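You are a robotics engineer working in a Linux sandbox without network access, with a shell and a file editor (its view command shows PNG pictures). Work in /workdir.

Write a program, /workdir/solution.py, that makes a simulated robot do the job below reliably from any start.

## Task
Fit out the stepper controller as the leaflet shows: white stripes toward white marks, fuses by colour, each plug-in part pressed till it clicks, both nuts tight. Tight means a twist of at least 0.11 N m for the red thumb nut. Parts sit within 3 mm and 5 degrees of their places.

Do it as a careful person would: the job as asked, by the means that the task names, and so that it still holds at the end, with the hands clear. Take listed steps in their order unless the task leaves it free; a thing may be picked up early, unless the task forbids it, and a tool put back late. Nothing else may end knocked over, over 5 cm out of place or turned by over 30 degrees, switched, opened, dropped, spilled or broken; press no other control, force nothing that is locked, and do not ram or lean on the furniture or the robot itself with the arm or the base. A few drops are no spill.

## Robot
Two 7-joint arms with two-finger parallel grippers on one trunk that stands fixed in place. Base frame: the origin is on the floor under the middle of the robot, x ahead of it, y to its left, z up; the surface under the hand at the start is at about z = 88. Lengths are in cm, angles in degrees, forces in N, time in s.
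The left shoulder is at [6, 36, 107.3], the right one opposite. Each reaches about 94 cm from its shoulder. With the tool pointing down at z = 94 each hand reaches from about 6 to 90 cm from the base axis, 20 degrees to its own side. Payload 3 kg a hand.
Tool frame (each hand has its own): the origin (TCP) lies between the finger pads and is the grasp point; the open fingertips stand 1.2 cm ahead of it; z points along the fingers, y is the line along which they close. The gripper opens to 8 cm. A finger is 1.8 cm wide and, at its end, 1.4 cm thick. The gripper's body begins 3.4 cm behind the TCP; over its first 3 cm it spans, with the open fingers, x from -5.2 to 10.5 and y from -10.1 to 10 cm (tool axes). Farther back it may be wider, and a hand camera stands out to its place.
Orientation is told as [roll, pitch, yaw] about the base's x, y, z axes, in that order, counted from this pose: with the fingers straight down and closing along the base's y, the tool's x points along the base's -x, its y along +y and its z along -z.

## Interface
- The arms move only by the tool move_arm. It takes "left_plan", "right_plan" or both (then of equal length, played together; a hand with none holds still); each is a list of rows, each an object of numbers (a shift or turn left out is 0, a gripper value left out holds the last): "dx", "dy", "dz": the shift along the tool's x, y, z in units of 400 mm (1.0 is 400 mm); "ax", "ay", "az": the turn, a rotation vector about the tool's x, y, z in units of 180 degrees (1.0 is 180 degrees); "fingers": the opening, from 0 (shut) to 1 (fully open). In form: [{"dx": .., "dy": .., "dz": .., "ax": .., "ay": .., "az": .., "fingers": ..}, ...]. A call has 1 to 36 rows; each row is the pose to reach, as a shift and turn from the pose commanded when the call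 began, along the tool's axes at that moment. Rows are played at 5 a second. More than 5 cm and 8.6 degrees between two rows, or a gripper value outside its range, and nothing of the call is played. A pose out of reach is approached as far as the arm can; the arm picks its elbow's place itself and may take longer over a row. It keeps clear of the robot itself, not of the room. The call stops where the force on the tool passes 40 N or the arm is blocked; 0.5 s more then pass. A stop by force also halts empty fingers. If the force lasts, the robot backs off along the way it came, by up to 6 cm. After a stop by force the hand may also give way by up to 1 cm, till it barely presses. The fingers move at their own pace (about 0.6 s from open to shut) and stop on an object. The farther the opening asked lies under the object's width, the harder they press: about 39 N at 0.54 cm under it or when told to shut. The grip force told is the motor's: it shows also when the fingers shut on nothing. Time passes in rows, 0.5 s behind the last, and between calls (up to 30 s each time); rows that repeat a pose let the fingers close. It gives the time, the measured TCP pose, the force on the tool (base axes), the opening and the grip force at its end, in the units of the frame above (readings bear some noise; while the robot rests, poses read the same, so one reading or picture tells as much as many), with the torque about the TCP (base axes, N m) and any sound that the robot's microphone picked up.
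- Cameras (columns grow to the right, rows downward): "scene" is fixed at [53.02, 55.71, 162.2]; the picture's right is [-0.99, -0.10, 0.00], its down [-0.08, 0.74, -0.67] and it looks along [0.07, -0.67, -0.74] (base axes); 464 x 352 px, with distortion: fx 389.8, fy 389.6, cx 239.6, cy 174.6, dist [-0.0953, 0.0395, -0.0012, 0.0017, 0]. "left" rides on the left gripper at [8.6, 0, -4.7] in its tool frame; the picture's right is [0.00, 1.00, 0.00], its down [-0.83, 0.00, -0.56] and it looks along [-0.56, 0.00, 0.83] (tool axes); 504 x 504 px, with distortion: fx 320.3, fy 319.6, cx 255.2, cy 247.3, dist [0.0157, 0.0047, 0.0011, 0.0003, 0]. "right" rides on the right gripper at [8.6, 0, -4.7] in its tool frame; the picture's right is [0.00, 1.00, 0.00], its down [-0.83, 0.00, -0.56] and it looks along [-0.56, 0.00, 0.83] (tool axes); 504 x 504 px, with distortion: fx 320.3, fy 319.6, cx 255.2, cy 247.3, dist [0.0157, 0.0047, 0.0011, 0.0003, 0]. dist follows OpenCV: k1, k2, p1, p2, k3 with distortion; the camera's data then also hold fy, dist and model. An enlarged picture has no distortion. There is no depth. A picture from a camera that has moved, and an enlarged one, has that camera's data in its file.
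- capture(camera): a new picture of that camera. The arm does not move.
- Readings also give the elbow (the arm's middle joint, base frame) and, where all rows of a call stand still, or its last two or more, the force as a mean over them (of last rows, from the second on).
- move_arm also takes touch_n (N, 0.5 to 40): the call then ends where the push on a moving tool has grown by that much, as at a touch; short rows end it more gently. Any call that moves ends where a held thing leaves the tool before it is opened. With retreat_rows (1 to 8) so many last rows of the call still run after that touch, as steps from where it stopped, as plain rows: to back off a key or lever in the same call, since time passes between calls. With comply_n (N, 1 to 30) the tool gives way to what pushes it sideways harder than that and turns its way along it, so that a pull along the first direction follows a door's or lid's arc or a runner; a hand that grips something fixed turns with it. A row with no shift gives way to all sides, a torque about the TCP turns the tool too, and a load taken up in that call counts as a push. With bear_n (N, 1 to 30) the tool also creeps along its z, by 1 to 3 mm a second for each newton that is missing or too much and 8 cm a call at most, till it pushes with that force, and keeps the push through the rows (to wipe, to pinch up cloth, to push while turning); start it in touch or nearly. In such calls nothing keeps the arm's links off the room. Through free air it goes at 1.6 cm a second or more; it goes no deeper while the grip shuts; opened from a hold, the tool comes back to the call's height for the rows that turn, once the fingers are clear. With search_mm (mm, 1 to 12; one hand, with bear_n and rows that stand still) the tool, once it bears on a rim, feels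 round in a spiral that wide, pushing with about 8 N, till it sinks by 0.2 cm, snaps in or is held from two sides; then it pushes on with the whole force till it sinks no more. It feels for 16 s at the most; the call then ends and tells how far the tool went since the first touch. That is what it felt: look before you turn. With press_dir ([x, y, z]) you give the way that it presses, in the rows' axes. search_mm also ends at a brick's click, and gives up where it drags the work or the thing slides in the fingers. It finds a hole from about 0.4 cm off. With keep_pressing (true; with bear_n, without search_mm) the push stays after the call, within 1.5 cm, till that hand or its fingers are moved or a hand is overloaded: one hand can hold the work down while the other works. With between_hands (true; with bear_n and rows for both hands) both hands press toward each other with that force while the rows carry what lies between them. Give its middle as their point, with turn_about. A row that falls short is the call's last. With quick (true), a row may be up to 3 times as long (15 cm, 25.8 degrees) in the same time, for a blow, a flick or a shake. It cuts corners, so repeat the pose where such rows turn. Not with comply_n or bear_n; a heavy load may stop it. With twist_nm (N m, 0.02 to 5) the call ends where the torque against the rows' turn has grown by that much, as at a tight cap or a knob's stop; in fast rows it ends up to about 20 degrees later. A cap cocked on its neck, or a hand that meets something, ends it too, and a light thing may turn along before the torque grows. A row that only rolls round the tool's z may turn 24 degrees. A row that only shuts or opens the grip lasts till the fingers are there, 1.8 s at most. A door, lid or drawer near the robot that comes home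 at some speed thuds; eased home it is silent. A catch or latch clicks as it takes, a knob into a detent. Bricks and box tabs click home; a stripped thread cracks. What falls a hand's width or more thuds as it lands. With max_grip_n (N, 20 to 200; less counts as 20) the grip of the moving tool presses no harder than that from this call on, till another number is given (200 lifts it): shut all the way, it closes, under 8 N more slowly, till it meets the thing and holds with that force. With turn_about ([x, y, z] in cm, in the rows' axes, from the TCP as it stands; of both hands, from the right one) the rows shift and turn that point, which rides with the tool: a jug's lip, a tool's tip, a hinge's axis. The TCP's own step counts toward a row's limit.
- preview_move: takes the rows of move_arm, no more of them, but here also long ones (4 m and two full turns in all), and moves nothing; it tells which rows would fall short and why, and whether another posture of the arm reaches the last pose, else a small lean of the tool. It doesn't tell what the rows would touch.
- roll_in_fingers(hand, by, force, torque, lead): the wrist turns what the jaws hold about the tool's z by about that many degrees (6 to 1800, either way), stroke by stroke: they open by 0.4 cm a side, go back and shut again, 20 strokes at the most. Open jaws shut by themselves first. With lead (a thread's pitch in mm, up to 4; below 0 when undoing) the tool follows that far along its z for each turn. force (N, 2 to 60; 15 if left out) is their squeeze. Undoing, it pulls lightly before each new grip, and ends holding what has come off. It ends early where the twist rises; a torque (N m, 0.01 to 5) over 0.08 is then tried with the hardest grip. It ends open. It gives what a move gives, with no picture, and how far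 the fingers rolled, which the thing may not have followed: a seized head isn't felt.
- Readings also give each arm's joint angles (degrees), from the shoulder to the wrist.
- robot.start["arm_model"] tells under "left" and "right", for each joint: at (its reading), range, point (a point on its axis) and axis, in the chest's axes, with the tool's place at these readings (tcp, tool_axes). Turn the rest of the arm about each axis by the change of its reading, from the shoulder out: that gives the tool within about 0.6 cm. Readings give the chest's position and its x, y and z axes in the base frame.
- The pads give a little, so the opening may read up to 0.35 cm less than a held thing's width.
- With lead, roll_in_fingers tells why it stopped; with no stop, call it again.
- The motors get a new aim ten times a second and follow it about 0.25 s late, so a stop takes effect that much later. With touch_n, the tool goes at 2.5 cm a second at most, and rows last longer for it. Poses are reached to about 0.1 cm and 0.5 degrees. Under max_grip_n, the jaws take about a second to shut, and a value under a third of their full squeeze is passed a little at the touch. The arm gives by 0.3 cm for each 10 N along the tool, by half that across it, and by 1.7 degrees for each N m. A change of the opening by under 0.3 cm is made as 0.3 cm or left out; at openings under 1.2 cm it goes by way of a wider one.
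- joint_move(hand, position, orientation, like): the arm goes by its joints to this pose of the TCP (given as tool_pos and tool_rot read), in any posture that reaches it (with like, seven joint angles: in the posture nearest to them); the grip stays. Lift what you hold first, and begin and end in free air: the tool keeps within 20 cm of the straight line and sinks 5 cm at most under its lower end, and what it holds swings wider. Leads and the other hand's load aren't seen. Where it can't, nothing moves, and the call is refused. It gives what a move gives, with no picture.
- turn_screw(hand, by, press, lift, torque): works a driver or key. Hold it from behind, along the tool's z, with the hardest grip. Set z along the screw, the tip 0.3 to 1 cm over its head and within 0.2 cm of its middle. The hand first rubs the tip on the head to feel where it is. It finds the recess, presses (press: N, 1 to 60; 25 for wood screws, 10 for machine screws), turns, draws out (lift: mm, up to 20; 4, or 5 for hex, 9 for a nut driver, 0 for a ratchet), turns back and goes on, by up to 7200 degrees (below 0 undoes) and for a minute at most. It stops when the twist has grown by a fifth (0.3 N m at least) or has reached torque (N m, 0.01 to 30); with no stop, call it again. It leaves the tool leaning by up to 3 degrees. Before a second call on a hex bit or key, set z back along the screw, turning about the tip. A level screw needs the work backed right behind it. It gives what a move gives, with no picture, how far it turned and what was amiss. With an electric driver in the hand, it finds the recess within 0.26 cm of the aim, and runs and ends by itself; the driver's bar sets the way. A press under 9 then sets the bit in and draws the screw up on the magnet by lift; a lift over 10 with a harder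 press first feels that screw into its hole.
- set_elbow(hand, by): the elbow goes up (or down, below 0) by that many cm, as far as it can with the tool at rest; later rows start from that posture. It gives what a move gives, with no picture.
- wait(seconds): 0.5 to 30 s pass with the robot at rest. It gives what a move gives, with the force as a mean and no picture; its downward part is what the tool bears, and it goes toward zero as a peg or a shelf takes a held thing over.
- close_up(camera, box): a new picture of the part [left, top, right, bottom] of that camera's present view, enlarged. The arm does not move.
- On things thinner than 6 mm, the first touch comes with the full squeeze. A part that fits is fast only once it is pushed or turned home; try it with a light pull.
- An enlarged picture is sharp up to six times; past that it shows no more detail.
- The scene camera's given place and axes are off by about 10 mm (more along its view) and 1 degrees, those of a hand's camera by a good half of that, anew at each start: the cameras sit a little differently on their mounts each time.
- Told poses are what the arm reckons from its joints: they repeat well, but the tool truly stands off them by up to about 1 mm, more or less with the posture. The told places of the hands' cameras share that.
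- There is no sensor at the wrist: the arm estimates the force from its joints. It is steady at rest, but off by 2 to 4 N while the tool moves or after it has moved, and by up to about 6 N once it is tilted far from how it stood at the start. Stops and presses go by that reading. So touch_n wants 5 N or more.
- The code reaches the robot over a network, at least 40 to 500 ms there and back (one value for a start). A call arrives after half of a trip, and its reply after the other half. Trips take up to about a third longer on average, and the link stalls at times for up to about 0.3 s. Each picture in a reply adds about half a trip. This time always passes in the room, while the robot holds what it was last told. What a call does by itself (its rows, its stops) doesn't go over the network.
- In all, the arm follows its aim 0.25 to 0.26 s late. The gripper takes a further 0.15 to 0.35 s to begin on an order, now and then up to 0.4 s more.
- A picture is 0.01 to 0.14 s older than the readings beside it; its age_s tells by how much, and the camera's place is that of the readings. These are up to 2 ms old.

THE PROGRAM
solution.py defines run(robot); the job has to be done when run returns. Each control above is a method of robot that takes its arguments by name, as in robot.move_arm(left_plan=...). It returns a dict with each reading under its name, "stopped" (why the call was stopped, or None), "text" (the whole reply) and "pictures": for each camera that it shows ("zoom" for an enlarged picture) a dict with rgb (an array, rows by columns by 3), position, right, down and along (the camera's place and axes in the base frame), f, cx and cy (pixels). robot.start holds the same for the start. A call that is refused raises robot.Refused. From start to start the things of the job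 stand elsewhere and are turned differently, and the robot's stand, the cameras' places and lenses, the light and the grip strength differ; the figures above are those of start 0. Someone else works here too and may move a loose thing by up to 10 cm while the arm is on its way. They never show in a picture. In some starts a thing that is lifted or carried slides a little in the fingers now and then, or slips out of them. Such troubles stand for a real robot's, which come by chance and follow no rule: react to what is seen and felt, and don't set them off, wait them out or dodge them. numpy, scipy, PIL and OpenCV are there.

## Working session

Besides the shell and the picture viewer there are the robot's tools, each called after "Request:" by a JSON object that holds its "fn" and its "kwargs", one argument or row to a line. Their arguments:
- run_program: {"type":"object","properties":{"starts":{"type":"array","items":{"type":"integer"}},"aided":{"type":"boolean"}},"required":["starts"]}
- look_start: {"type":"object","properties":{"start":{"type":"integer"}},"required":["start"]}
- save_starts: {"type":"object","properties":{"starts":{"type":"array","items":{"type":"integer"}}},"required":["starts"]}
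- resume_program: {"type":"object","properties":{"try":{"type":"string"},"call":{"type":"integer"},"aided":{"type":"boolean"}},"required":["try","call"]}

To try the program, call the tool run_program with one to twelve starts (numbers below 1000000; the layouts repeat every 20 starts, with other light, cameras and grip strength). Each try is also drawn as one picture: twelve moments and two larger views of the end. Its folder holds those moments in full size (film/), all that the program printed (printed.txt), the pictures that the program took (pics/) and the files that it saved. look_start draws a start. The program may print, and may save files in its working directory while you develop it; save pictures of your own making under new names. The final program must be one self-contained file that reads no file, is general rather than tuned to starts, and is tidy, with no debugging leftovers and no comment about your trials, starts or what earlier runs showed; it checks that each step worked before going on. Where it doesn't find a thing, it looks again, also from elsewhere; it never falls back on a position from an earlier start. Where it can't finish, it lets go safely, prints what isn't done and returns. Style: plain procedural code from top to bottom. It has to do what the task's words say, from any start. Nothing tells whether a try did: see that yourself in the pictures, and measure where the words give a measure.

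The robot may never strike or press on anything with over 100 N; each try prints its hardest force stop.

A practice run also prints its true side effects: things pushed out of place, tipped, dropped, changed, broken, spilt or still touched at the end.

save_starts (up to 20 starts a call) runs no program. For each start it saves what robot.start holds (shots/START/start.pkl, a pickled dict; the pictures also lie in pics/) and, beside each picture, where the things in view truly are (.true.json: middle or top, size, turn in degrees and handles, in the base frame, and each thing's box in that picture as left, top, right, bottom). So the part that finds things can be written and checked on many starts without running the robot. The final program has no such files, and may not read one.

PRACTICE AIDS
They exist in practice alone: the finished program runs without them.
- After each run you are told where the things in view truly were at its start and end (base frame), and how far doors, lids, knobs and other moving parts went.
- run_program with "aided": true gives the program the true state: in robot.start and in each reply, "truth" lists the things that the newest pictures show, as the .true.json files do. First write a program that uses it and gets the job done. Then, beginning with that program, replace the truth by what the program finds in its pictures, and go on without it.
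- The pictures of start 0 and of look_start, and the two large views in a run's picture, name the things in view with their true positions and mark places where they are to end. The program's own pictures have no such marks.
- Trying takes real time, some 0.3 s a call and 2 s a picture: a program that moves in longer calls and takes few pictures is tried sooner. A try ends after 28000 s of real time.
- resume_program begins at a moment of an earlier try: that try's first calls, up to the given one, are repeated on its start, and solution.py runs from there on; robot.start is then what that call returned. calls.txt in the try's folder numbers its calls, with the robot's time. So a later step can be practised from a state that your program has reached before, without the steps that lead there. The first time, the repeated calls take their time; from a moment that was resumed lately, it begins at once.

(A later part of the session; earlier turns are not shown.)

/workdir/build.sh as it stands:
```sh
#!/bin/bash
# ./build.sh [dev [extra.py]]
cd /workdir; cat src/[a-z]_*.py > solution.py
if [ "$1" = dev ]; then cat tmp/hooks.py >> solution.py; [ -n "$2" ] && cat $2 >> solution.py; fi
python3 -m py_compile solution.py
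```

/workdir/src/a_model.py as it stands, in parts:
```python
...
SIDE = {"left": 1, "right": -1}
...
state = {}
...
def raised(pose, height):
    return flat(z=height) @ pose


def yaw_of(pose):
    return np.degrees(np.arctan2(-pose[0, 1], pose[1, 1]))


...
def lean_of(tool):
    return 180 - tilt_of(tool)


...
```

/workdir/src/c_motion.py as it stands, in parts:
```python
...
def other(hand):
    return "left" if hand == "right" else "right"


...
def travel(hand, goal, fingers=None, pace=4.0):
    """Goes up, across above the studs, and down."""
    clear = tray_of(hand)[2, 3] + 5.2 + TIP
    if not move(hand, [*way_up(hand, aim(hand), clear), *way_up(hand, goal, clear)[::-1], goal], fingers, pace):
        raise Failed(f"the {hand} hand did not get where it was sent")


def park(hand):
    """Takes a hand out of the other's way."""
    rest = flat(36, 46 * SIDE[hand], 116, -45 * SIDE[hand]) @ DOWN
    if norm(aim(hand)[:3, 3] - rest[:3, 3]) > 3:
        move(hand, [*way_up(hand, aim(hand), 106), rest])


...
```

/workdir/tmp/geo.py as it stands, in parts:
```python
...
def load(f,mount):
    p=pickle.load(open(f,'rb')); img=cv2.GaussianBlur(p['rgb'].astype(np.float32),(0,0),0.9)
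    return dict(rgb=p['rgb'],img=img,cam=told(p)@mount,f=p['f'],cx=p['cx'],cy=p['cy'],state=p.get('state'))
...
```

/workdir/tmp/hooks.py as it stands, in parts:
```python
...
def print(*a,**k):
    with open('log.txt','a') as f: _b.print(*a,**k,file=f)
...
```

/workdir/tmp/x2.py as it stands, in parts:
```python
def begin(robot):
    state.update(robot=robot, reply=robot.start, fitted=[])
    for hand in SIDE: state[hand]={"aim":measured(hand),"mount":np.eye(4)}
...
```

```bash
cd /workdir; cat src/b_vision.py; ls runs | tail -15; ls runs/026_start86 | head -30
```

```text
# ---------------------------------------------------------------- matching shapes to pictures

def told_camera(picture):
    u, _, vt = np.linalg.svd(np.stack([picture["right"], picture["down"], picture["along"]], 1))
    pose = np.eye(4)
    pose[:3, :3], pose[:3, 3] = u @ vt, picture["position"]
    return pose


def make_view(picture, hand):
    rgb = (np.asarray(picture["rgb"]) * state[hand]["gains"]).astype(np.float32)
    told = told_camera(picture)
    return {"told": told, "camera": told @ state[hand]["mount"], "f": picture["f"], "rgb": rgb,
            "centre": np.array([picture["cx"], picture["cy"]]), "size": np.array(rgb.shape[1::-1]),
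            "tones": cv2.GaussianBlur(np.log(rgb + 40) * 100, (0, 0), 1.0), "maps": {}, "blockers": []}


def screened(view, *things):
    """The view with the fingers and these things, each (pose, solids), standing in the way."""
    return {**view, "blockers": [view["fingers"], *things]}


def project(view, points):
    seen = carry(inv(view["camera"]), points)
    return seen[..., :2] / np.maximum(seen[..., 2:], 0.5) * view["f"] + view["centre"]


def in_picture(view, pixels):
    return ((pixels > 3) & (pixels < view["size"] - 4)).all(-1)


def pixels_per_cm(view, pose):
    return view["f"] / max(carry(inv(view["camera"]), pose[:3, 3])[2], 5)


def sample(image, pixels):
    pixels = pixels.astype(np.float32)
    return cv2.remap(image, pixels[..., 0], pixels[..., 1], cv2.INTER_LINEAR)


def hidden(points, eye, solids):
    """Which points lie behind or inside the solids, as seen from the eye."""
    middles, halves, is_round = (values[..., None] for values in extents(tuple(solids)))
    start, halves = points.T[:, None] - middles, halves - 0.015
    ray = (eye - points).T[:, None] + 1e-9
    middle, half = -start / ray, halves / abs(ray)
    enter, leave = (middle - half).max(0), (middle + half).min(0)
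    a, b = ray[0] ** 2 + ray[1] ** 2, start[0] * ray[0] + start[1] * ray[1]
    root = np.sqrt(np.maximum(b * b - a * (start[0] ** 2 + start[1] ** 2 - halves[0] ** 2), 0))
    enter = np.where(is_round, np.maximum(enter, (-b - root) / a), enter)
    leave = np.where(is_round, np.minimum(leave, (-b + root) / a), leave)
    return (np.maximum(enter, 0) < np.minimum(leave, 1)).any(0)


def visible(view, solids, pose, points):
    eye = view["camera"][:3, 3]
    world = carry(pose, points)
    keep = in_picture(view, project(view, world))
    for place, others in [(pose, solids), *view["blockers"]]:
        back = inv(place)
        keep[keep] = ~hidden(carry(back, world[keep]), carry(back, eye), others)
    return keep


def along_line(start, end, step):
    """Rows of a point on a line and the line's direction."""
    way = np.subtract(end, start)
    count = max(2, round(norm(way) / step))
    return np.c_[start + np.arange(1, count)[:, None] / count * way, np.tile(way / norm(way), (count - 1, 1))]


@lru_cache(None)
def edges_of(solids, step):
    """Rows of a point and a direction, along the boxes' edges and round the cylinders' ends."""
    rows = []
    for x, y, width, depth, bottom, top, _ in solids:
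        if depth:
            corners = np.array([[-1, -1], [1, -1], [1, 1], [-1, 1]]) * [width / 2, depth / 2] + [x, y]
            rows += [along_line((*corners[k - 1], z), (*corners[k], z), step) for z in {bottom, top} for k in range(4)]
            rows += [along_line((*corner, bottom), (*corner, top), step) for corner in corners if top > bottom]
        else:
            angle = np.linspace(0, 2 * np.pi, int(np.pi * width / step) + 3, endpoint=False)
            cos, sin, none = np.cos(angle), np.sin(angle), 0 * angle
            rows += [np.c_[x + cos * width / 2, y + sin * width / 2, none + z, -sin, cos, none] for z in {bottom, top}]
    return np.vstack(rows)


def outline(view, solids, pose, step):
    """Points along the edges of a shape that are in sight, and the edges' directions, in its frame."""
    eye = carry(inv(pose), view["camera"][:3, 3])
    rows = [edges_of(tuple(solids), step)]
    for x, y, width, depth, bottom, top, _ in solids:
        if top > bottom and not depth:
            spread = np.arccos(min(1, width / 2 / np.hypot(eye[0] - x, eye[1] - y)))
            angle = np.arctan2(eye[1] - y, eye[0] - x) + np.array([spread, -spread])
            sides = np.c_[np.cos(angle), np.sin(angle)] * width / 2 + [x, y]
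            rows += [along_line((*side, bottom), (*side, top), step) for side in sides]
    rows = np.vstack(rows)
    rows = rows[visible(view, solids, pose, rows[:, :3])]
    return rows[:, :3], rows[:, 3:]


def paintwork(view, solids, pose):
    """For each colour of a shape, evenly spread points of that colour that are in sight, in its frame."""
    eye = carry(inv(pose), view["camera"][:3, 3])
    chance = np.random.default_rng(0)
    spots = {}
    for x, y, width, depth, bottom, top, colour in solids:
        if colour is None:
            continue
        middle, size = np.array([x, y, (top + bottom) / 2]), np.array([width, depth or width, top - bottom])
        sight = (eye - middle) / norm(eye - middle)
        areas = np.roll(size, 1) * np.roll(size, 2) * abs(sight)
        faces = np.repeat([0, 1, 2], np.round(areas * min(100, 240 / areas.sum())).astype(int))
        points = chance.uniform(-0.5, 0.5, (len(faces), 3)) * np.maximum(size - 0.08, 0)
        points[np.arange(len(faces)), faces] = np.copysign(size / 2, sight)[faces]
        if not depth:
            points[:, :2] /= np.maximum(norm(points[:, :2], axis=1, keepdims=True) / (width / 2), 1)
        spots.setdefault(colour, []).append(points + middle)
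    spots = {colour: np.vstack(points) for colour, points in spots.items()}
    return {colour: points[visible(view, solids, pose, points)] for colour, points in spots.items()}


def colour_map(view, colour):
    """How well each pixel suits a colour, from 0 to 1."""
    if colour not in view["maps"]:
        hue, richness, light = cv2.split(cv2.cvtColor(cv2.GaussianBlur(view["rgb"], (0, 0), 0.8), cv2.COLOR_RGB2HSV))
        if colour in HUES:
            middle, least = HUES[colour]
            suits = np.exp(-0.5 * (wrapped(hue - middle) / 14) ** 2) * np.clip(richness / least - 1, 0, 1)
        else:
            small = cv2.resize(light, (63, 63), interpolation=cv2.INTER_AREA).astype(np.uint8)
            ratio = light / (cv2.resize(cv2.medianBlur(small, 31), light.shape[::-1]) + 1.0)
            low, high = {"dark": (0.75, 0.5), "white": (1.0, 1.3), "pale": (0.55, 0.95)}[colour]
            suits = np.clip((ratio - low) / (high - low), 0, 1)
            suits = suits * np.clip(3 - richness * (4.5 if colour == "dark" else 9), 0, 1)
        view["maps"][colour] = suits.astype(np.float32)
    return view["maps"][colour]


def edge_map(view, blur):
    """The picture's edges as vectors of twice their angle, spread over so many pixels."""
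    blur = max(1.0, round(blur * 2) / 2)
    if blur not in view["maps"]:
        gx, gy = (cv2.Sobel(view["tones"], cv2.CV_32F, *order) / 8 for order in ((1, 0), (0, 1)))
        doubled = np.dstack([(gx * gx - gy * gy).mean(2), 2 * (gx * gy).mean(2)])
        power = norm(doubled, axis=2) + 1e-6
        floor = max(0.7, 3 * np.sqrt(np.median(power)))
        ridge = cv2.Canny((gx * 50).astype(np.int16), (gy * 50).astype(np.int16), 35 * floor, 60 * floor,
                          L2gradient=True) > 0
        field = doubled * (ridge / (power + floor ** 2))[..., None]
        field = cv2.GaussianBlur(field.astype(np.float32), (0, 0), blur) * blur * 2.5
        view["maps"][blur] = field / np.maximum(norm(field, axis=2, keepdims=True), 1)
    return view["maps"][blur]


def edge_normals(view, pose, points, ways):
    pixels = project(view, carry(pose, points))
    along = project(view, carry(pose, points + 0.01 * ways)) - pixels
    return pixels, along[:, ::-1] * [-1, 1] / (norm(along, axis=1, keepdims=True) + 1e-9)


def moved(pose, anchor, change):
    """The pose after a shift and turn that are told in the anchor's frame."""
    return anchor @ nudge(change) @ inv(anchor) @ pose


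def scores(view, solids, pose, anchor, changes, blur):
    """How well the shape's edges and its colours suit the picture after each of these small changes."""
    step = max(0.07, blur * 2) * (2 if len(solids) > 12 else 1)
    points, ways = outline(view, solids, pose, step)
    if len(points) < 10:
        return np.zeros((2, len(changes)))
    cells = np.round(project(view, carry(pose, points)) / (0.7 * step * pixels_per_cm(view, pose)))
    distinct = np.unique(cells @ [1, 1j], return_index=True)[1]
    points, ways = points[distinct], ways[distinct]
    tweaked = anchor @ TWEAKS @ inv(anchor) @ pose

    def shifted(spots):
        pixels = project(view, carry(pose, spots))
        slopes = np.stack([project(view, carry(other, spots)) - pixels for other in tweaked]) * 10
        return pixels.astype(np.float32) + np.tensordot(changes.astype(np.float32), slopes.astype(np.float32), 1)

    nx, ny = edge_normals(view, pose, points, ways)[1].T
    found = sample(edge_map(view, blur * pixels_per_cm(view, pose)), shifted(points))
    edges = (found[..., 0] @ (nx * nx - ny * ny) + found[..., 1] @ (2 * nx * ny)) / len(points)
    colours, weights = [np.zeros(len(changes))], [1e-6]
    for colour, spots in paintwork(view, solids, pose).items():
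        if len(spots):
            colours.append(sample(colour_map(view, colour), shifted(spots[::1 + len(spots) // 60])).mean(1))
            weights.append(min(len(spots), 40))
    return np.array([edges, np.average(colours, 0, weights)])


def merit(view, solids, pose):
    """How well a shape at this pose suits the picture, up to 1."""
    edges, colours = scores(view, solids, pose, pose, np.zeros((1, 6)), 0.035)[:, 0]
    return max(edges, 0) * (0.3 + 0.7 * colours)


def evidence(views, solids, pose):
    """The mean merit over these pictures, in which a shape counts for less where much of it is hidden."""
    shares = [len(outline(view, solids, pose, 0.15)[0]) / (len(outline({**view, "blockers": []}, solids, pose, 0.15)[0]) + 1)
              for view in views]
    return np.dot(shares, [merit(view, solids, pose) for view in views]) / max(sum(shares), 0.6 * len(views))


def nearest_edges(view, pose, points, ways, reach):
    """For each point the best edge within so many pixels: its place, the way across it, and a weight."""
    pixels, normals = edge_normals(view, pose, points, ways)
    steps = np.arange(-reach - 1.5, reach + 1.6, 0.5)
    line = pixels[:, None] + steps[:, None] * normals[:, None]
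    tones = sample(view["tones"], line)
    slope = norm(tones[:, 2:] - tones[:, :-2], axis=2)
    before, middle, after, steps = slope[:, :-2], slope[:, 1:-1], slope[:, 2:], steps[2:-2]
    peaks = np.where((middle >= after) & (middle > before) & in_picture(view, line[:, 2:-2]), middle, 0)
    best = (np.arange(len(points)), (np.sqrt(peaks) * np.exp(-1.4 * (steps / reach) ** 2)).argmax(1))
    offset = steps[best[1]] + np.clip(0.25 * (before - after)[best]
                                      / np.minimum((before - 2 * middle + after)[best], -1e-6), -0.5, 0.5)
    return pixels + offset[:, None] * normals, normals, np.clip((peaks[best] - 1.5) / 5, 0, 1)


def fit(view, solids, pose, doubt, anchor=None, expected=None):
    """Moves a pose, by a millimetre or so, till the shape's edges lie on the picture's.

    doubt tells how far it may be from the expected pose along and about each axis of the anchor.
    """
    scale = pixels_per_cm(view, pose)
    anchor = flat(*pose[:3, 3]) if anchor is None else anchor
    expected = pose if expected is None else expected
    doubt = np.maximum(doubt, 1e-3)
    change = unfold(inv(anchor) @ pose @ inv(expected) @ anchor)
    for reach in (0.08, 0.06, 0.04, 0.04):
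        points, ways = outline(view, solids, pose, 0.15 if len(solids) > 12 else 0.08)
        if len(points) < 10:
            break
        reach = max(2.0, reach * scale)
        targets, normals, weights = nearest_edges(view, pose, points, ways, reach)
        weights = weights / (0.012 * scale) * np.sqrt((2 * len(solids) + 20) / len(points))

        def misses(vector):
            across = ((project(view, carry(moved(expected, anchor, vector), points)) - targets) * normals).sum(1)
            soft = reach / 3 * np.sign(across) * np.sqrt(np.log1p((3 * across / reach) ** 2))
            return np.r_[soft * weights, vector / doubt]

        change = least_squares(misses, change, x_scale=doubt, max_nfev=10).x
        pose = moved(expected, anchor, change)
    return pose


def best_change(views, solids, pose, anchor, changes, blur):
    """Tries a pose with each of the changes, and gives (score, pose) for that which suits the pictures best."""
    score = sum([1, 0.5] @ scores(view, solids, pose, anchor, changes, blur) for view in views)
    return score.max(), moved(pose, anchor, changes[score.argmax()])


def climb(views, solids, pose, spread, anchor=None):
    """Tries ever smaller random changes of a pose and keeps those that suit the pictures best."""
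    chance = np.random.default_rng(1)
    for blur, share in ((0.08, 1.0), (0.06, 0.6), (0.04, 0.35), (0.03, 0.15)):
        changes = np.r_[np.zeros((1, 6)), chance.normal(size=(1200, 6)) * spread * share]
        pose = best_change(views, solids, pose, flat(*pose[:3, 3]) if anchor is None else anchor, changes, blur)[1]
    return pose


def shifts(span, step, rises=(0,)):
    """Changes that cover a level square, at each of these heights."""
    line = np.arange(-span, span + step / 2, step)
    return np.array([(x, y, z, 0, 0, 0) for x in line for y in line for z in rises])


def slide(views, solids, guesses, span, step, rises=(0,)):
    """Slides each guess around and gives (score, pose) where they suit best, best first."""
    changes = shifts(span, step, rises)
    return best_first(best_change(views, solids, guess, flat(*guess[:3, 3]), changes, 0.8 * step) for guess in guesses)


def refine(view, solids, pose, spread):
    return fit(view, solids, climb([view], solids, pose, spread), 2 * np.array(spread))


def best_first(found):
    return sorted(found, key=lambda item: -item[0])


025_start73
025_start74
025_start75
025_start76
025_start77
026_start78
026_start79
026_start80
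026_start81
026_start82
026_start83
026_start84
026_start85
026_start86
026_start87
c182.pkl
c195.pkl
c45.pkl
c78.pkl
calls.txt
film.png
log.txt
printed.txt
solution.py
v001.pkl
v001.png
v002.pkl
v002.png
v003.pkl
v003.png
v004.pkl
v004.png
v005.pkl
v005.png
v006.pkl
v006.png
v007.pkl
v007.png
v008.pkl
v008.png
v009.pkl
v009.png
v010.pkl
v010.png
v011.pkl
```

```bash
cd /workdir; cat runs/026_start86/log.txt | cut -c1-260 | head -150; head -c 1500 runs/026_start86/calls.txt
```

```text
[v001] [v002] [v003] [v004] [v005] [v006] [v007]   CAL right (-0.32,0.01,-0.03|0.1,0.3,0.4) (69.09,-11.98,94.20|-0.0,-0.0,-90.9) t=146
[v008] [v009] [v010] [v011] [v012] [v013]   CAL left (0.21,0.06,-1.24|-0.3,0.6,-0.5) (69.05,-11.81,94.13|-0.0,-0.0,-90.2) t=275
[v014] m bridge 0.54 (0.02,11.05,-2.95|0.0,0.0,0.1)
m bridge 0.19 (6.80,11.02,-2.95|-0.0,0.0,179.6)
m bridge 0.17 (-6.76,11.03,-2.95|0.0,0.0,0.3)
[v015] [v016] [v017] [v018] [v019] m relay 0.74 (13.41,-0.04,-3.75|0.0,-0.0,0.3)
m relay 0.70 (18.02,-0.05,-3.75|0.0,-0.0,0.2)
m red fuse 0.73 (18.04,-4.66,-3.68|0.0,0.0,0.8)
m yellow fuse 0.79 (13.43,-4.66,-3.68|0.0,0.0,0.1)
[v020] [v021] m nut 0.75 (27.20,-0.04,-3.75|0.0,0.0,0.0)
m nut 0.74 (22.60,-0.05,-3.75|0.0,0.0,0.0)
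m blue fuse 0.66 (22.58,-4.65,-3.68|0.0,0.0,-0.1)
m knob 0.69 (27.20,-4.64,-3.75|0.0,0.0,0.0)
[v022] m pillar 0.75 (22.61,5.01,-3.75|0.0,0.0,0.0)
[v023] m terminal block 0.66 (-27.24,0.07,-3.74|0.0,0.0,-0.3)
m terminal block 0.65 (-22.64,0.05,-3.74|-0.0,0.0,90.0)
m terminal block 0.24 (-26.88,-4.59,-3.75|-0.0,-0.0,-179.7)
m driver 0.52 (-27.24,-4.55,-3.75|-0.0,0.0,-90.1)
m driver 0.54 (-22.62,-4.55,-3.75|0.0,0.0,-0.5)
[v024] m module 0.59 (-27.23,5.59,-3.75|0.0,-0.0,-0.1)
m pillar 0.63 (-22.63,5.11,-3.75|0.0,0.0,0.0)
[v025] m terminal block 0.63 (-13.44,0.05,-3.76|0.0,0.0,-0.4)
m terminal block 0.62 (-18.03,0.05,-3.75|0.0,-0.0,-0.3)
m terminal block 0.21 (-18.07,-4.76,-3.75|0.0,0.0,-179.8)
m driver 0.65 (-13.45,-4.55,-3.75|-0.0,-0.0,0.3)
m driver 0.56 (-18.02,-4.56,-3.75|0.0,0.0,90.0)
== terminal block [5.1 4.4] call 45 t=825
  plan left hold (-0.35,0.00,2.20|0.0,0.0,0.0) g 2 w1.15 from (-13.44,0.05,-3.76|0.0,0.0,-0.4) L0 to (-15.00,5.50,-3.75|0.0,0.0,0.0) L0
[v026] m terminal block 0.83 (-13.40,-0.03,-3.75|0.0,0.0,0.0)
[v027] held 0.59 (0.00,-0.02,0.00|-0.1,-0.0,0.5)      c55 move l bear_n=5 [-15.38   5.58  -1.55]  F [-0.1, -0.3, 4.7] Tz 0.03 w 1.12 | 
[v028] [v029] [v030] INSPECT terminal block 0.72 at [-15.     5.5   -3.75] c [-15.05   5.59  -2.66] (-15.05,5.57,-3.73|-1.1,-0.1,0.1) t=967
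  plan right hold (0.10,-0.00,2.27|7.9,-0.0,179.8) g 2 w1.15 from (-15.05,5.59,-3.75|0.0,0.0,0.1) L5 to (5.10,4.40,0.10|0.0,0.0,0.0) L5
[v031] m terminal block 0.76 (-15.12,5.43,-3.75|0.0,0.0,-0.3)
[v032] held 0.45 (0.04,0.02,0.03|-0.0,0.0,-0.2)  board 0.65 (0.00,0.02,0.00|0.0,-0.1,0.0) j3 39.2
    c74 move r bear_n=6 [5.27 4.43 2.54] h=0.18 F [1.1, -0.4, 5.8] Tz 0.22 w 1.12 | 
    c75 move r bear_n=18 [5.25 4.45 2.51] h=0.15 F [-1.0, 0.6, 17.7] Tz 0.26 w 1.12 | 
    c76 move r bear_n=30 [5.28 4.43 2.42] h=0.06 F [-1.9, 0.1, 30.8] Tz 0.22 w 1.12 |  heard: snap
SHORT right [ 0.23  0.2   1.68 -0.4   0.1  -0.  ] [-16.3, 36.0, 38.6, 89.0, -19.4, 61.0, -63.5]
== terminal block [1.7 4.4] call 78 t=1102
  plan right hold (-0.21,0.00,2.34|-15.7,0.0,179.3) g 2 w1.15 from (-18.03,0.05,-3.75|0.0,-0.0,-0.3) L10 to (1.70,4.42,0.10|0.0,0.0,0.0) L10
[v033] m terminal block 0.81 (-18.01,-0.18,-3.75|0.0,0.0,-0.2)
    c84 move r  [-16.73   1.06   2.04] h=-0.32 F [1.7, 1.7, -0.5] Tz -0.04 w 0.0 | stopped in row 4 (right hand): the held thing left the tool
SLIP
[v034] Trying again: the right hand did not get the terminal block to where it was sent
[v035] m terminal block 0.65 (-20.25,-1.07,-3.17|71.2,-63.4,-66.2)t88
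[v036] [v037] [v038] INSPECT terminal block 0.54 at [-21.31  -1.18  -3.75] c [-21.3   -1.13  -3.15] (-20.24,-1.04,-3.17|70.9,-65.0,-66.9)t89 t=1223
  plan left hold (-0.03,1.01,1.00|-25.7,-113.1,-113.1)t90 g 0 w2.47 from (-20.24,-1.05,-3.16|71.3,-66.0,-66.0)t90 L0 to (-18.50,0.44,-3.16|0.0,127.3,127.3)t90 L0
[v039] held 0.66 (-0.02,-0.06,-0.02|0.0,0.0,-0.1)      c104 move l bear_n=5 [-18.44   1.54  -2.26] h=-4.69 F [0.3, 1.0, 4.9] Tz -0.02 w 1.76 | 
[v040] [v041] [v042] INSPECT terminal block 0.64 at [-18.5    1.5   -3.75] c [-19.01   1.48  -3.2 ] (-18.54,0.53,-3.20|22.8,-112.3,-111.6)t90 t=1384
  plan left hold (-0.01,0.76,0.95|-4.7,-125.1,-125.1)t90 g 0 w2.02 from (-18.54,0.53,-3.16|25.8,-113.0,-113.0)t90 L0 to (-18.50,0.44,-3.16|0.0,127.3,127.3)t90 L0
[v043] held 0.44 (0.03,-0.09,0.02|-0.0,-0.0,0.1)      c121 move l bear_n=5 [-18.49   1.55  -2.51] h=-4.94 F [0.0, 0.4, 5.3] Tz -0.05 w 1.8 | 
[v044] [v045] [v046] INSPECT terminal block 0.61 at [-18.5    1.5   -3.75] c [-18.48   1.78  -3.17] (-18.38,0.72,-3.20|4.0,-122.0,-125.6)t88 t=1584
  plan right hold (0.00,0.75,1.75|-69.3,69.3,69.3)t90 g 1 w2.03 from (-18.38,0.72,-3.16|5.7,-124.6,-124.6)t90 L0 to (-4.40,-5.43,0.00|-0.0,-0.0,-180.0) L90
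[v047] held 0.71 (0.08,0.03,-0.03|-0.0,-0.0,-0.1)      c139 move r bear_n=5 [-4.4  -5.97  2.  ] h=-0.36 F [-0.1, 1.8, 6.1] Tz -0.24 w 2.0 | 
[v048] [v049] [v050] INSPECT terminal block 0.79 at [-4.4  -5.43  0.  ] c [-4.37 -5.33  1.1 ] (-4.37,-5.32,0.04|-0.7,0.7,-179.8) t=1754
  plan left hold (0.00,0.00,2.20|0.0,0.0,90.0) g 1 w2.07 from (-4.37,-5.33,0.00|-0.0,-0.0,-179.8) L0 to (-15.00,5.50,-3.75|0.0,0.0,0.0) L0
[v051] m terminal block 0.70 (-4.41,-5.30,-0.00|-0.0,-0.0,179.8)
[v052] held 0.57 (-0.03,-0.02,-0.03|0.0,-0.0,-0.1)      c159 move l bear_n=5 [-14.92   5.59  -1.51] h=-3.94 F [-2.6, -0.8, 5.5] Tz -0.04 w 2.0 | 
[v053] [v054] [v055] INSPECT terminal block 0.67 at [-15.     5.5   -3.75] c [-15.05   5.61  -2.7 ] (-15.06,5.59,-3.76|-1.2,0.7,0.5) t=1927
  plan right hold (0.10,-0.00,2.27|7.9,-0.0,179.8) g 2 w1.15 from (-15.05,5.61,-3.75|0.0,0.0,0.5) L5 to (1.70,4.42,0.10|0.0,0.0,0.0) L5
[v056] m terminal block 0.74 (-15.05,5.46,-3.75|-0.0,-0.0,-0.2)
[v057] held 0.47 (0.03,0.02,0.02|0.0,0.0,-0.3)  board 0.72 (-0.03,-0.02,0.03|-0.0,-0.1,0.0) j3 -15.3
    c178 move r bear_n=6 [1.74 4.44 2.53] h=0.15 F [1.6, 0.6, 6.4] Tz 0.1 w 1.12 | 
    c179 move r bear_n=18 [1.77 4.44 2.51] h=0.13 F [1.1, 1.5, 18.1] Tz 0.05 w 1.12 | 
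    c180 move r bear_n=30 [1.78 4.43 2.4 ] h=0.02 F [0.1, 0.5, 30.8] Tz 0.07 w 1.12 |  heard: snap
SHORT right [ 0.21  0.18  1.84 -0.99  0.8   0.09] [28.5, 33.1, -14.4, 85.6, 14.0, 61.7, -79.7]
== terminal block [-1.7  4.4] call 182 t=2046
  plan right hold (-0.10,0.00,2.27|-7.9,0.0,179.8) g 2 w1.15 from (-22.64,0.05,-3.74|-0.0,0.0,90.0) L5 to (-1.74,4.37,0.10|0.0,0.0,0.0) L5
[v058] m terminal block 0.79 (-22.87,0.05,-3.76|0.0,0.0,86.5)
[v059] held 0.48 (0.04,0.02,0.03|-0.0,0.0,-0.1)  board 0.70 (-0.02,-0.02,0.03|-0.1,-0.1,0.1) j3 -16.2
    c192 move r bear_n=6 [-1.85  4.43  2.47] h=0.10 F [0.4, 1.7, 6.0] Tz 0.08 w 1.12 | 
    c193 move r bear_n=18 [-1.81  4.39  2.38] h=0.01 F [0.7, 0.6, 18.3] Tz 0.12 w 1.12 |  heard: snap
SHORT right [ 0.01  0.1   1.01 -0.24  0.1   0.5 ] [33.0, 37.5, -15.4, 76.8, 5.2, 68.5, -70.4]
== terminal block [-5.1  4.4] call 195 t=2116
  plan left hold (-0.21,0.00,2.34|0.0,-10.0,0.0) g 2 w1.15 from (-27.24,0.07,-3.74|0.0,0.0,-0.3) L10 to (-5.12,4.37,0.10|0.0,0.0,0.1) L10
[v060] m terminal block 0.76 (-27.09,0.10,-3.75|0.0,0.0,0.1)
SHORT left [ 7.96 -0.14  1.14 -0.13 -0.11  0.34] [163.6, -79.6, -91.1, 68.7, -73.7, 84.6, -38.1]
Trying again: the left hand did not get the terminal block to where it was sent
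[v061] held 0.38 (-0.00,-0.03,0.01|0.0,-0.0,0.1)      c207 move l bear_n=5 [-27.53   0.14  -1.24] h=-3.68 F [-0.1, -2.6, 4.8] Tz -0.13 w 1.12 | 
[v062] [v063] [v064] INSPECT terminal block 0.70 at [-27.24   0.07  -3.75] c [-27.47   0.15  -2.51] (-27.48,0.14,-3.57|-0.4,0.7,0.7) t=2249
  plan left hold (-0.21,0.00,2.34|0.0,-10.0,0.0) g 2 w1.15 from (-27.47,0.15,-3.75|0.0,0.0,0.7) L10 to (-5.12,4.37,0.10|0.0,0.0,0.1) L10
[v065] m terminal block 0.73 (-27.28,0.11,-3.75|-0.0,0.0,0.2)
SHORT left [ 8.15 -0.08  1.27 -0.12 -0.12 -0.2 ] [163.5, -79.8, -91.1, 68.7, -74.0, 84.6, -37.8]
Trying again: the left hand did not get the terminal block to where it was sent
[v066] held 0.37 (-0.01,-0.02,0.09|-0.0,-0.0,0.3) SLID     c226 move l bear_n=5 [-27.74   0.18  -1.37] h=-3.81 F [0.7, -0.3, 5.7] Tz 0.15 w 1.12 | 
[v067] [v068] [v069] INSPECT terminal block 0.68 at [-27.47   0.15  -3.75] c [-27.75   0.17  -2.5 ] (-27.76,0.15,-3.57|-0.8,0.6,0.5) t=2411
  plan left hold (-0.21,0.00,2.34|0.0,-10.0,0.0) g 2 w1.15 from (-27.75,0.17,-3.75|0.0,0.0,0.5) L10 to (-5.12,4.37,0.10|0.0,0.0,0.1) L10
[v070] m terminal block 0.77 (-27.58,0.15,-3.75|0.0,0.0,0.7)
SHORT left [ 8.2  -0.14  1.36  0.11  0.32  0.05] [163.6, -80.0, -90.8, 68.5, -74.4, 85.2, -37.9]
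Trying again: the left hand did not get the terminal block to where it was sent
[v071] held 0.38 (0.04,-0.03,0.04|0.0,-0.0,0.1)      c245 move l bear_n=5 [-27.98   0.24  -1.43] h=-3.87 F [0.1, -0.5, 5.0] Tz 0.05 w 1.12 | 
[v072] [v073] [v074] INSPECT terminal block 0.59 at [-27.75   0.17  -3.75] c [-27.94   0.25  -2.51] (-27.94,0.26,-3.57|0.3,0.2,1.4) t=2568
  plan left hold (-0.21,0.00,2.34|0.0,-10.0,0.0) g 2 w1.15 from (-27.94,0.25,-3.75|0.0,0.0,1.4) L10 to (-5.12,4.37,0.10|0.0,0.0,0.1) L10
[v075] m terminal block 0.77 (-27.78,0.24,-3.75|0.0,0.0,1.2)
SHORT left [ 8.   -0.09  1.33  0.19  0.04 -0.16] [163.9, -78.7, -92.7, 68.2, -72.2, 84.0, -38.1]
Trying again: the left hand did not get the terminal block to where it was sent
[v076] held 0.37 (-0.01,-0.03,0.15|-0.0,-0.0,0.4) SLID     c264 move l bear_n=5 [-28.18   0.34  -1.47] h=-3.91 F [0.5, -0.6, 4.2] Tz -0.26 w 1.12 | 
[v077] [v078] [v079] INSPECT terminal block 0.66 at [-27.94   0.25  -3.75] c [-28.11   0.29  -2.48] (-28.11,0.28,-3.54|-0.4,-0.0,1.5) t=2702
Stopped: the terminal block could not be fitted
Not done: terminal block, knob, module, driver, driver, driver, driver, red fuse, blue fuse, yellow fuse, relay, relay, pillar, pillar, bridge, nut, nut
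1 3.4 s move_arm
2 6.5 s move_arm
3 6.6 s close_up
4 13.5 s move_arm
5 13.7 s close_up
6 18.9 s move_arm
7 19.0 s close_up
8 25.7 s move_arm
9 25.9 s close_up
10 33.1 s move_arm
11 33.2 s close_up
12 39.3 s move_arm
13 39.4 s close_up
14 44.8 s move_arm
15 45.0 s close_up
16 51.9 s move_arm
17 57.0 s move_arm
18 57.1 s close_up
19 62.4 s move_arm
20 62.5 s close_up
21 68.7 s move_arm
22 68.8 s close_up
23 76.2 s move_arm
24 76.3 s close_up
25 83.1 s move_arm
26 83.2 s close_up
27 88.5 s move_arm
28 88.7 s close_up
29 97.1 s move_arm
30 101.4 s move_arm
31 101.5 s close_up
32 119.6 s close_up
33 125.2 s close_up
34 136.0 s close_up
35 140.9 s close_up
36 152.9 s move_arm
37 153.0 s close_up
38 161.7 s close_up
39 165.3 s close_up
40 173.0 s close_up
41 180.4 s move_arm
42 184.7 s move_arm
43 184.8 s close_up
44 200.3 s close_up
45 206.9 s close_up
46 230.3 s move_arm
47 230.4 s close_up
48 234.4 s move_arm
49 236.7 s move_arm
50 238.5 s move_arm
51 241.4 s move_arm
52 241.5 s close_up
53 243.8 s move_arm
54 245.4 s move_arm
55 247.6 s move_arm
56 249.5 s move_arm
57 250.9 s move_arm
58 255.4 s move_arm
59 255.5 s close_up
60 259.1 s move_arm
61 259.2 s close_up
62 264.0 s move_arm
63 264.2 s close_up
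64 298.7 s move_arm
65 304.4 s move_arm
66 304.5 s close_up
67 308.5 s move_arm
68 310.7 s move_arm
69 312.6 s move_arm
70 317.8 s move_arm
71 317.9 s close_up
72 320.9 s move_arm
73 322.6 s move_arm
74 324.6 s move_arm
75 326.6 s move_arm
76 328.8 s move_arm
77 331.2 s move_arm
7
```

```bash
cd /workdir; grep -h -o "j3 -\?[0-9.]*" runs/02[3-6]_*/log.txt | awk '{print int($2/10)*10}' | sort -n | uniq -c; python3 - <<'E'
import pickle
s=pickle.load(open('shots/0/start.pkl','rb')) if __import__('os').path.exists('shots/0/start.pkl') else None
print(s['arm_model'] if s else None)
E
ls tmp
```

```text
      3 -10
     51 0
    174 10
     89 20
     39 30
      5 40
{'left': {'at': [12.75, -16.45, 8.82, 119.8, 2.51, 76.54, 20.64], 'range': [[-164.0, 164.0], [-99.0, 99.0], [-164.0, 164.0], [6.0, 174.0], [-164.0, 164.0], [-33.0, 179.0], [-209.0, 119.0]], 'point': [[6.0, 36.0, 0.0], [6.0, 36.0, 0.0], [-2.73, 37.97, 30.31], [4.62, 35.01, 32.62], [41.24, 20.85, 31.65], [41.24, 20.85, 31.65], [49.47, 17.76, 20.94]], 'axis': [[0.0, 0.0, -1.0], [0.2206, 0.9754, 0.0], [0.2762, -0.0625, -0.9591], [0.3615, 0.9314, 0.0434], [-0.91, 0.3423, 0.2338], [0.3523, 0.9359, 0.0008], [0.0007, -0.0012, 1.0]], 'slides': [False, False, False, False, False, False, False], 'tcp': [49.46, 17.77, 10.94], 'tool_axes': [[-1.0, -0.0003, 0.0007], [-0.0003, 1.0, 0.0012], [-0.0007, 0.0012, -1.0]]}, 'right': {'at': [3.63, -14.97, -1.1, 111.51, -0.29, 83.44, 2.56], 'range': [[-164.0, 164.0], [-99.0, 99.0], [-164.0, 164.0], [6.0, 174.0], [-164.0, 164.0], [-33.0, 179.0], [-209.0, 119.0]], 'point': [[6.0, -36.0, 0.0], [6.0, -36.0, 0.0], [-2.14, -36.52, 30.53], [5.82, -36.17, 32.66], [44.87, -34.44, 36.48], [44.87, -34.44, 36.48], [53.66, -34.04, 25.78]], 'axis': [[0.0, 0.0, 1.0], [-0.0633, 0.998, 0.0], [-0.2577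, -0.0164, 0.9661], [-0.0448, 0.999, 0.005], [0.9925, 0.0451, -0.114], [-0.0454, 0.999, -0.0001], [0.0003, 0.0, -1.0]], 'slides': [False, False, False, False, False, False, False], 'tcp': [53.67, -34.04, 15.78], 'tool_axes': [[-1.0, -0.0006, -0.0003], [-0.0006, 1.0, 0.0], [0.0003, 0.0, -1.0]]}}
ba0.py
ba1.pkl
ba1.py
blk.py
board_test.py
bundle.py
bviews.pkl
cal_r.pkl
chain.py
dev.py
geo.py
hooks.py
lib0.py
load.py
m.png
m0.png
m1.png
m1.py
m2.png
m2.py
m3.py
m4.py
m5.py
m6.py
m7.py
m_driver.png
m_fuse.png
m_knob.png
m_module.png
m_relay.png
m_terminal.png
modcams.pkl
mos.py
normal.py
o1.txt
o2.txt
p.sh
plan_test.py
prof.out
q.py
q2.py
q3.py
route_test.py
s1.pkl
s1.txt
s2.pkl
s2.txt
sheet.py
sheet_left.png
sheet_right.png
sheet_scene.png
slides.py
src_v1
src_v2
src_v3
stat.py
sum.py
surv.py
t1.py
t2.py
t3.py
t4.py
t5.py
t6.py
t7.py
x1.py
x2.py
x3.py
x4.py
x5.py
x_drop.py
```

```bash
cd /workdir; grep -h "CAL right" runs/02[3-6]_*/log.txt | sed 's/.*CAL right ([^)]*) //' | sort | awk '{print $1}' | cut -c1-60 | head -40
cat > tmp/x_wind.py <<'E'

import glob as _g
def run(robot):
    begin(robot)
    fs=sorted(_g.glob('/workdir/runs/026_start86/v0*.pkl'))[:60]
    last=_pk.load(open(fs[-1],'rb'))['state']
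    for h in SIDE: state[h]['tray']=last[h]['tray']
    park('left')
    for f in fs[1:]:
        d=_pk.load(open(f,'rb')); h=d['hand']; t=d['view']['tool']
        if lean_of(t)>40: continue
        park(other(h))
        if t[2,3]<101: t=raised(t,101-t[2,3])
        try: travel(h,t,8)
        except Failed as e: print(e)
        print(f[-8:],h,t[:3,3],f'{yaw_of(t):.0f}',state['reply']['left_joint angles'],state['reply']['right_joint angles'])
E
./build.sh dev tmp/x_wind.py
```

```text
(56.84,3.80,94.23|-0.0,-0.0,-91.8)
(57.33,-6.60,94.27|-0.0,-0.0,-90.1)
(58.48,12.59,94.32|-0.0,-0.0,-91.2)
(59.33,8.60,94.35|0.0,0.0,-89.7)
(61.67,4.36,94.21|0.0,0.0,-87.2)
(62.18,1.27,94.25|0.0,0.0,-86.4)
(62.32,9.59,94.22|0.0,0.0,-88.0)
(62.38,2.06,94.25|0.0,0.0,-86.6)
(62.53,5.19,94.27|0.0,0.0,-88.2)
(62.67,-8.56,94.26|0.0,0.0,-89.8)
(62.79,-2.07,94.26|-0.0,-0.0,-92.4)
(63.29,-9.05,94.24|-0.0,-0.0,-90.3)
(63.91,1.66,94.27|0.0,0.0,-87.7)
(65.77,5.63,94.23|0.0,0.0,-90.0)
(66.33,2.11,94.36|0.0,0.0,-89.9)
(67.89,9.23,94.13|-0.0,-0.0,-90.8)
(68.49,1.31,94.22|0.0,0.0,-86.4)
(68.73,0.20,94.19|-0.0,-0.0,-90.7)
(69.01,-0.89,94.10|0.0,0.0,-89.3)
(69.09,-11.98,94.20|-0.0,-0.0,-90.9)
```

Request:
{"fn": "run_program", "kwargs": {
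  "starts": [86]
}}

```text
start 86: the program ran to its end; ended at 242 s after 68 calls; force stops 0; side effects: none; picture: runs/027_start86/film.png
truly, at the start (base frame, cm): controller base middle [69.2, -12.0, 94.6], turned -91.0 degrees; white pillar middle [74.3, 10.5, 91.9], turned -91.0 degrees; white pillar middle [73.8, -34.7, 91.9], turned -91.0 degrees; fan bridge middle [80.2, -12.1, 91.9], turned -91.0 degrees; purple motor driver middle [64.5, 1.5, 91.4], turned -91.0 degrees; green terminal block middle [69.1, 1.4, 91.4], turned -91.0 degrees; purple motor driver middle [64.6, 6.1, 91.4], turned -1.0 degrees; green terminal block middle [69.2, 6.0, 91.4], turned -91.0 degrees; purple motor driver middle [64.7, 10.7, 91.4], turned -91.0 degrees; green terminal block middle [69.3, 10.6, 91.4], turned -1.0 degrees; purple motor driver middle [64.7, 15.3, 91.4], turned 179.0 degrees; green terminal block middle [69.3, 15.2, 91.4], turned -91.0 degrees; red fuse middle [64.2, -29.9, 91.4], turned -91.0 degrees; blue fuse middle [64.1, -34.5, 91.4], turned -91.0 degrees; yellow fuse middle [64.2, -25.3, 91.4], turned -91.0 degrees; orange relay middle [68.8, -25.4, 91.5], turned -91.0 degrees
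truly, at the end (base frame, cm): controller base middle [69.2, -12.0, 94.6], turned -91.0 degrees; white pillar middle [74.3, 10.5, 91.9], turned -91.0 degrees; white pillar middle [73.8, -34.7, 91.9], turned -91.0 degrees; fan bridge middle [80.2, -12.1, 91.9], turned -91.0 degrees; purple motor driver middle [64.5, 1.5, 91.4], turned -91.0 degrees; green terminal block middle [69.1, 1.4, 91.4], turned -91.0 degrees; purple motor driver middle [64.6, 6.1, 91.4], turned -1.0 degrees; green terminal block middle [69.2, 6.0, 91.4], turned -91.0 degrees; purple motor driver middle [64.7, 10.7, 91.4], turned -91.0 degrees; green terminal block middle [69.3, 10.6, 91.4], turned -1.0 degrees; purple motor driver middle [64.7, 15.3, 91.4], turned 179.0 degrees; green terminal block middle [69.3, 15.2, 91.4], turned -91.0 degrees; red fuse middle [64.2, -29.9, 91.4], turned -91.0 degrees; blue fuse middle [64.1, -34.5, 91.4], turned -91.0 degrees; yellow fuse middle [64.2, -25.3, 91.4], turned -91.0 degrees; orange relay middle [68.8, -25.4, 91.5], turned -91.0 degrees
```

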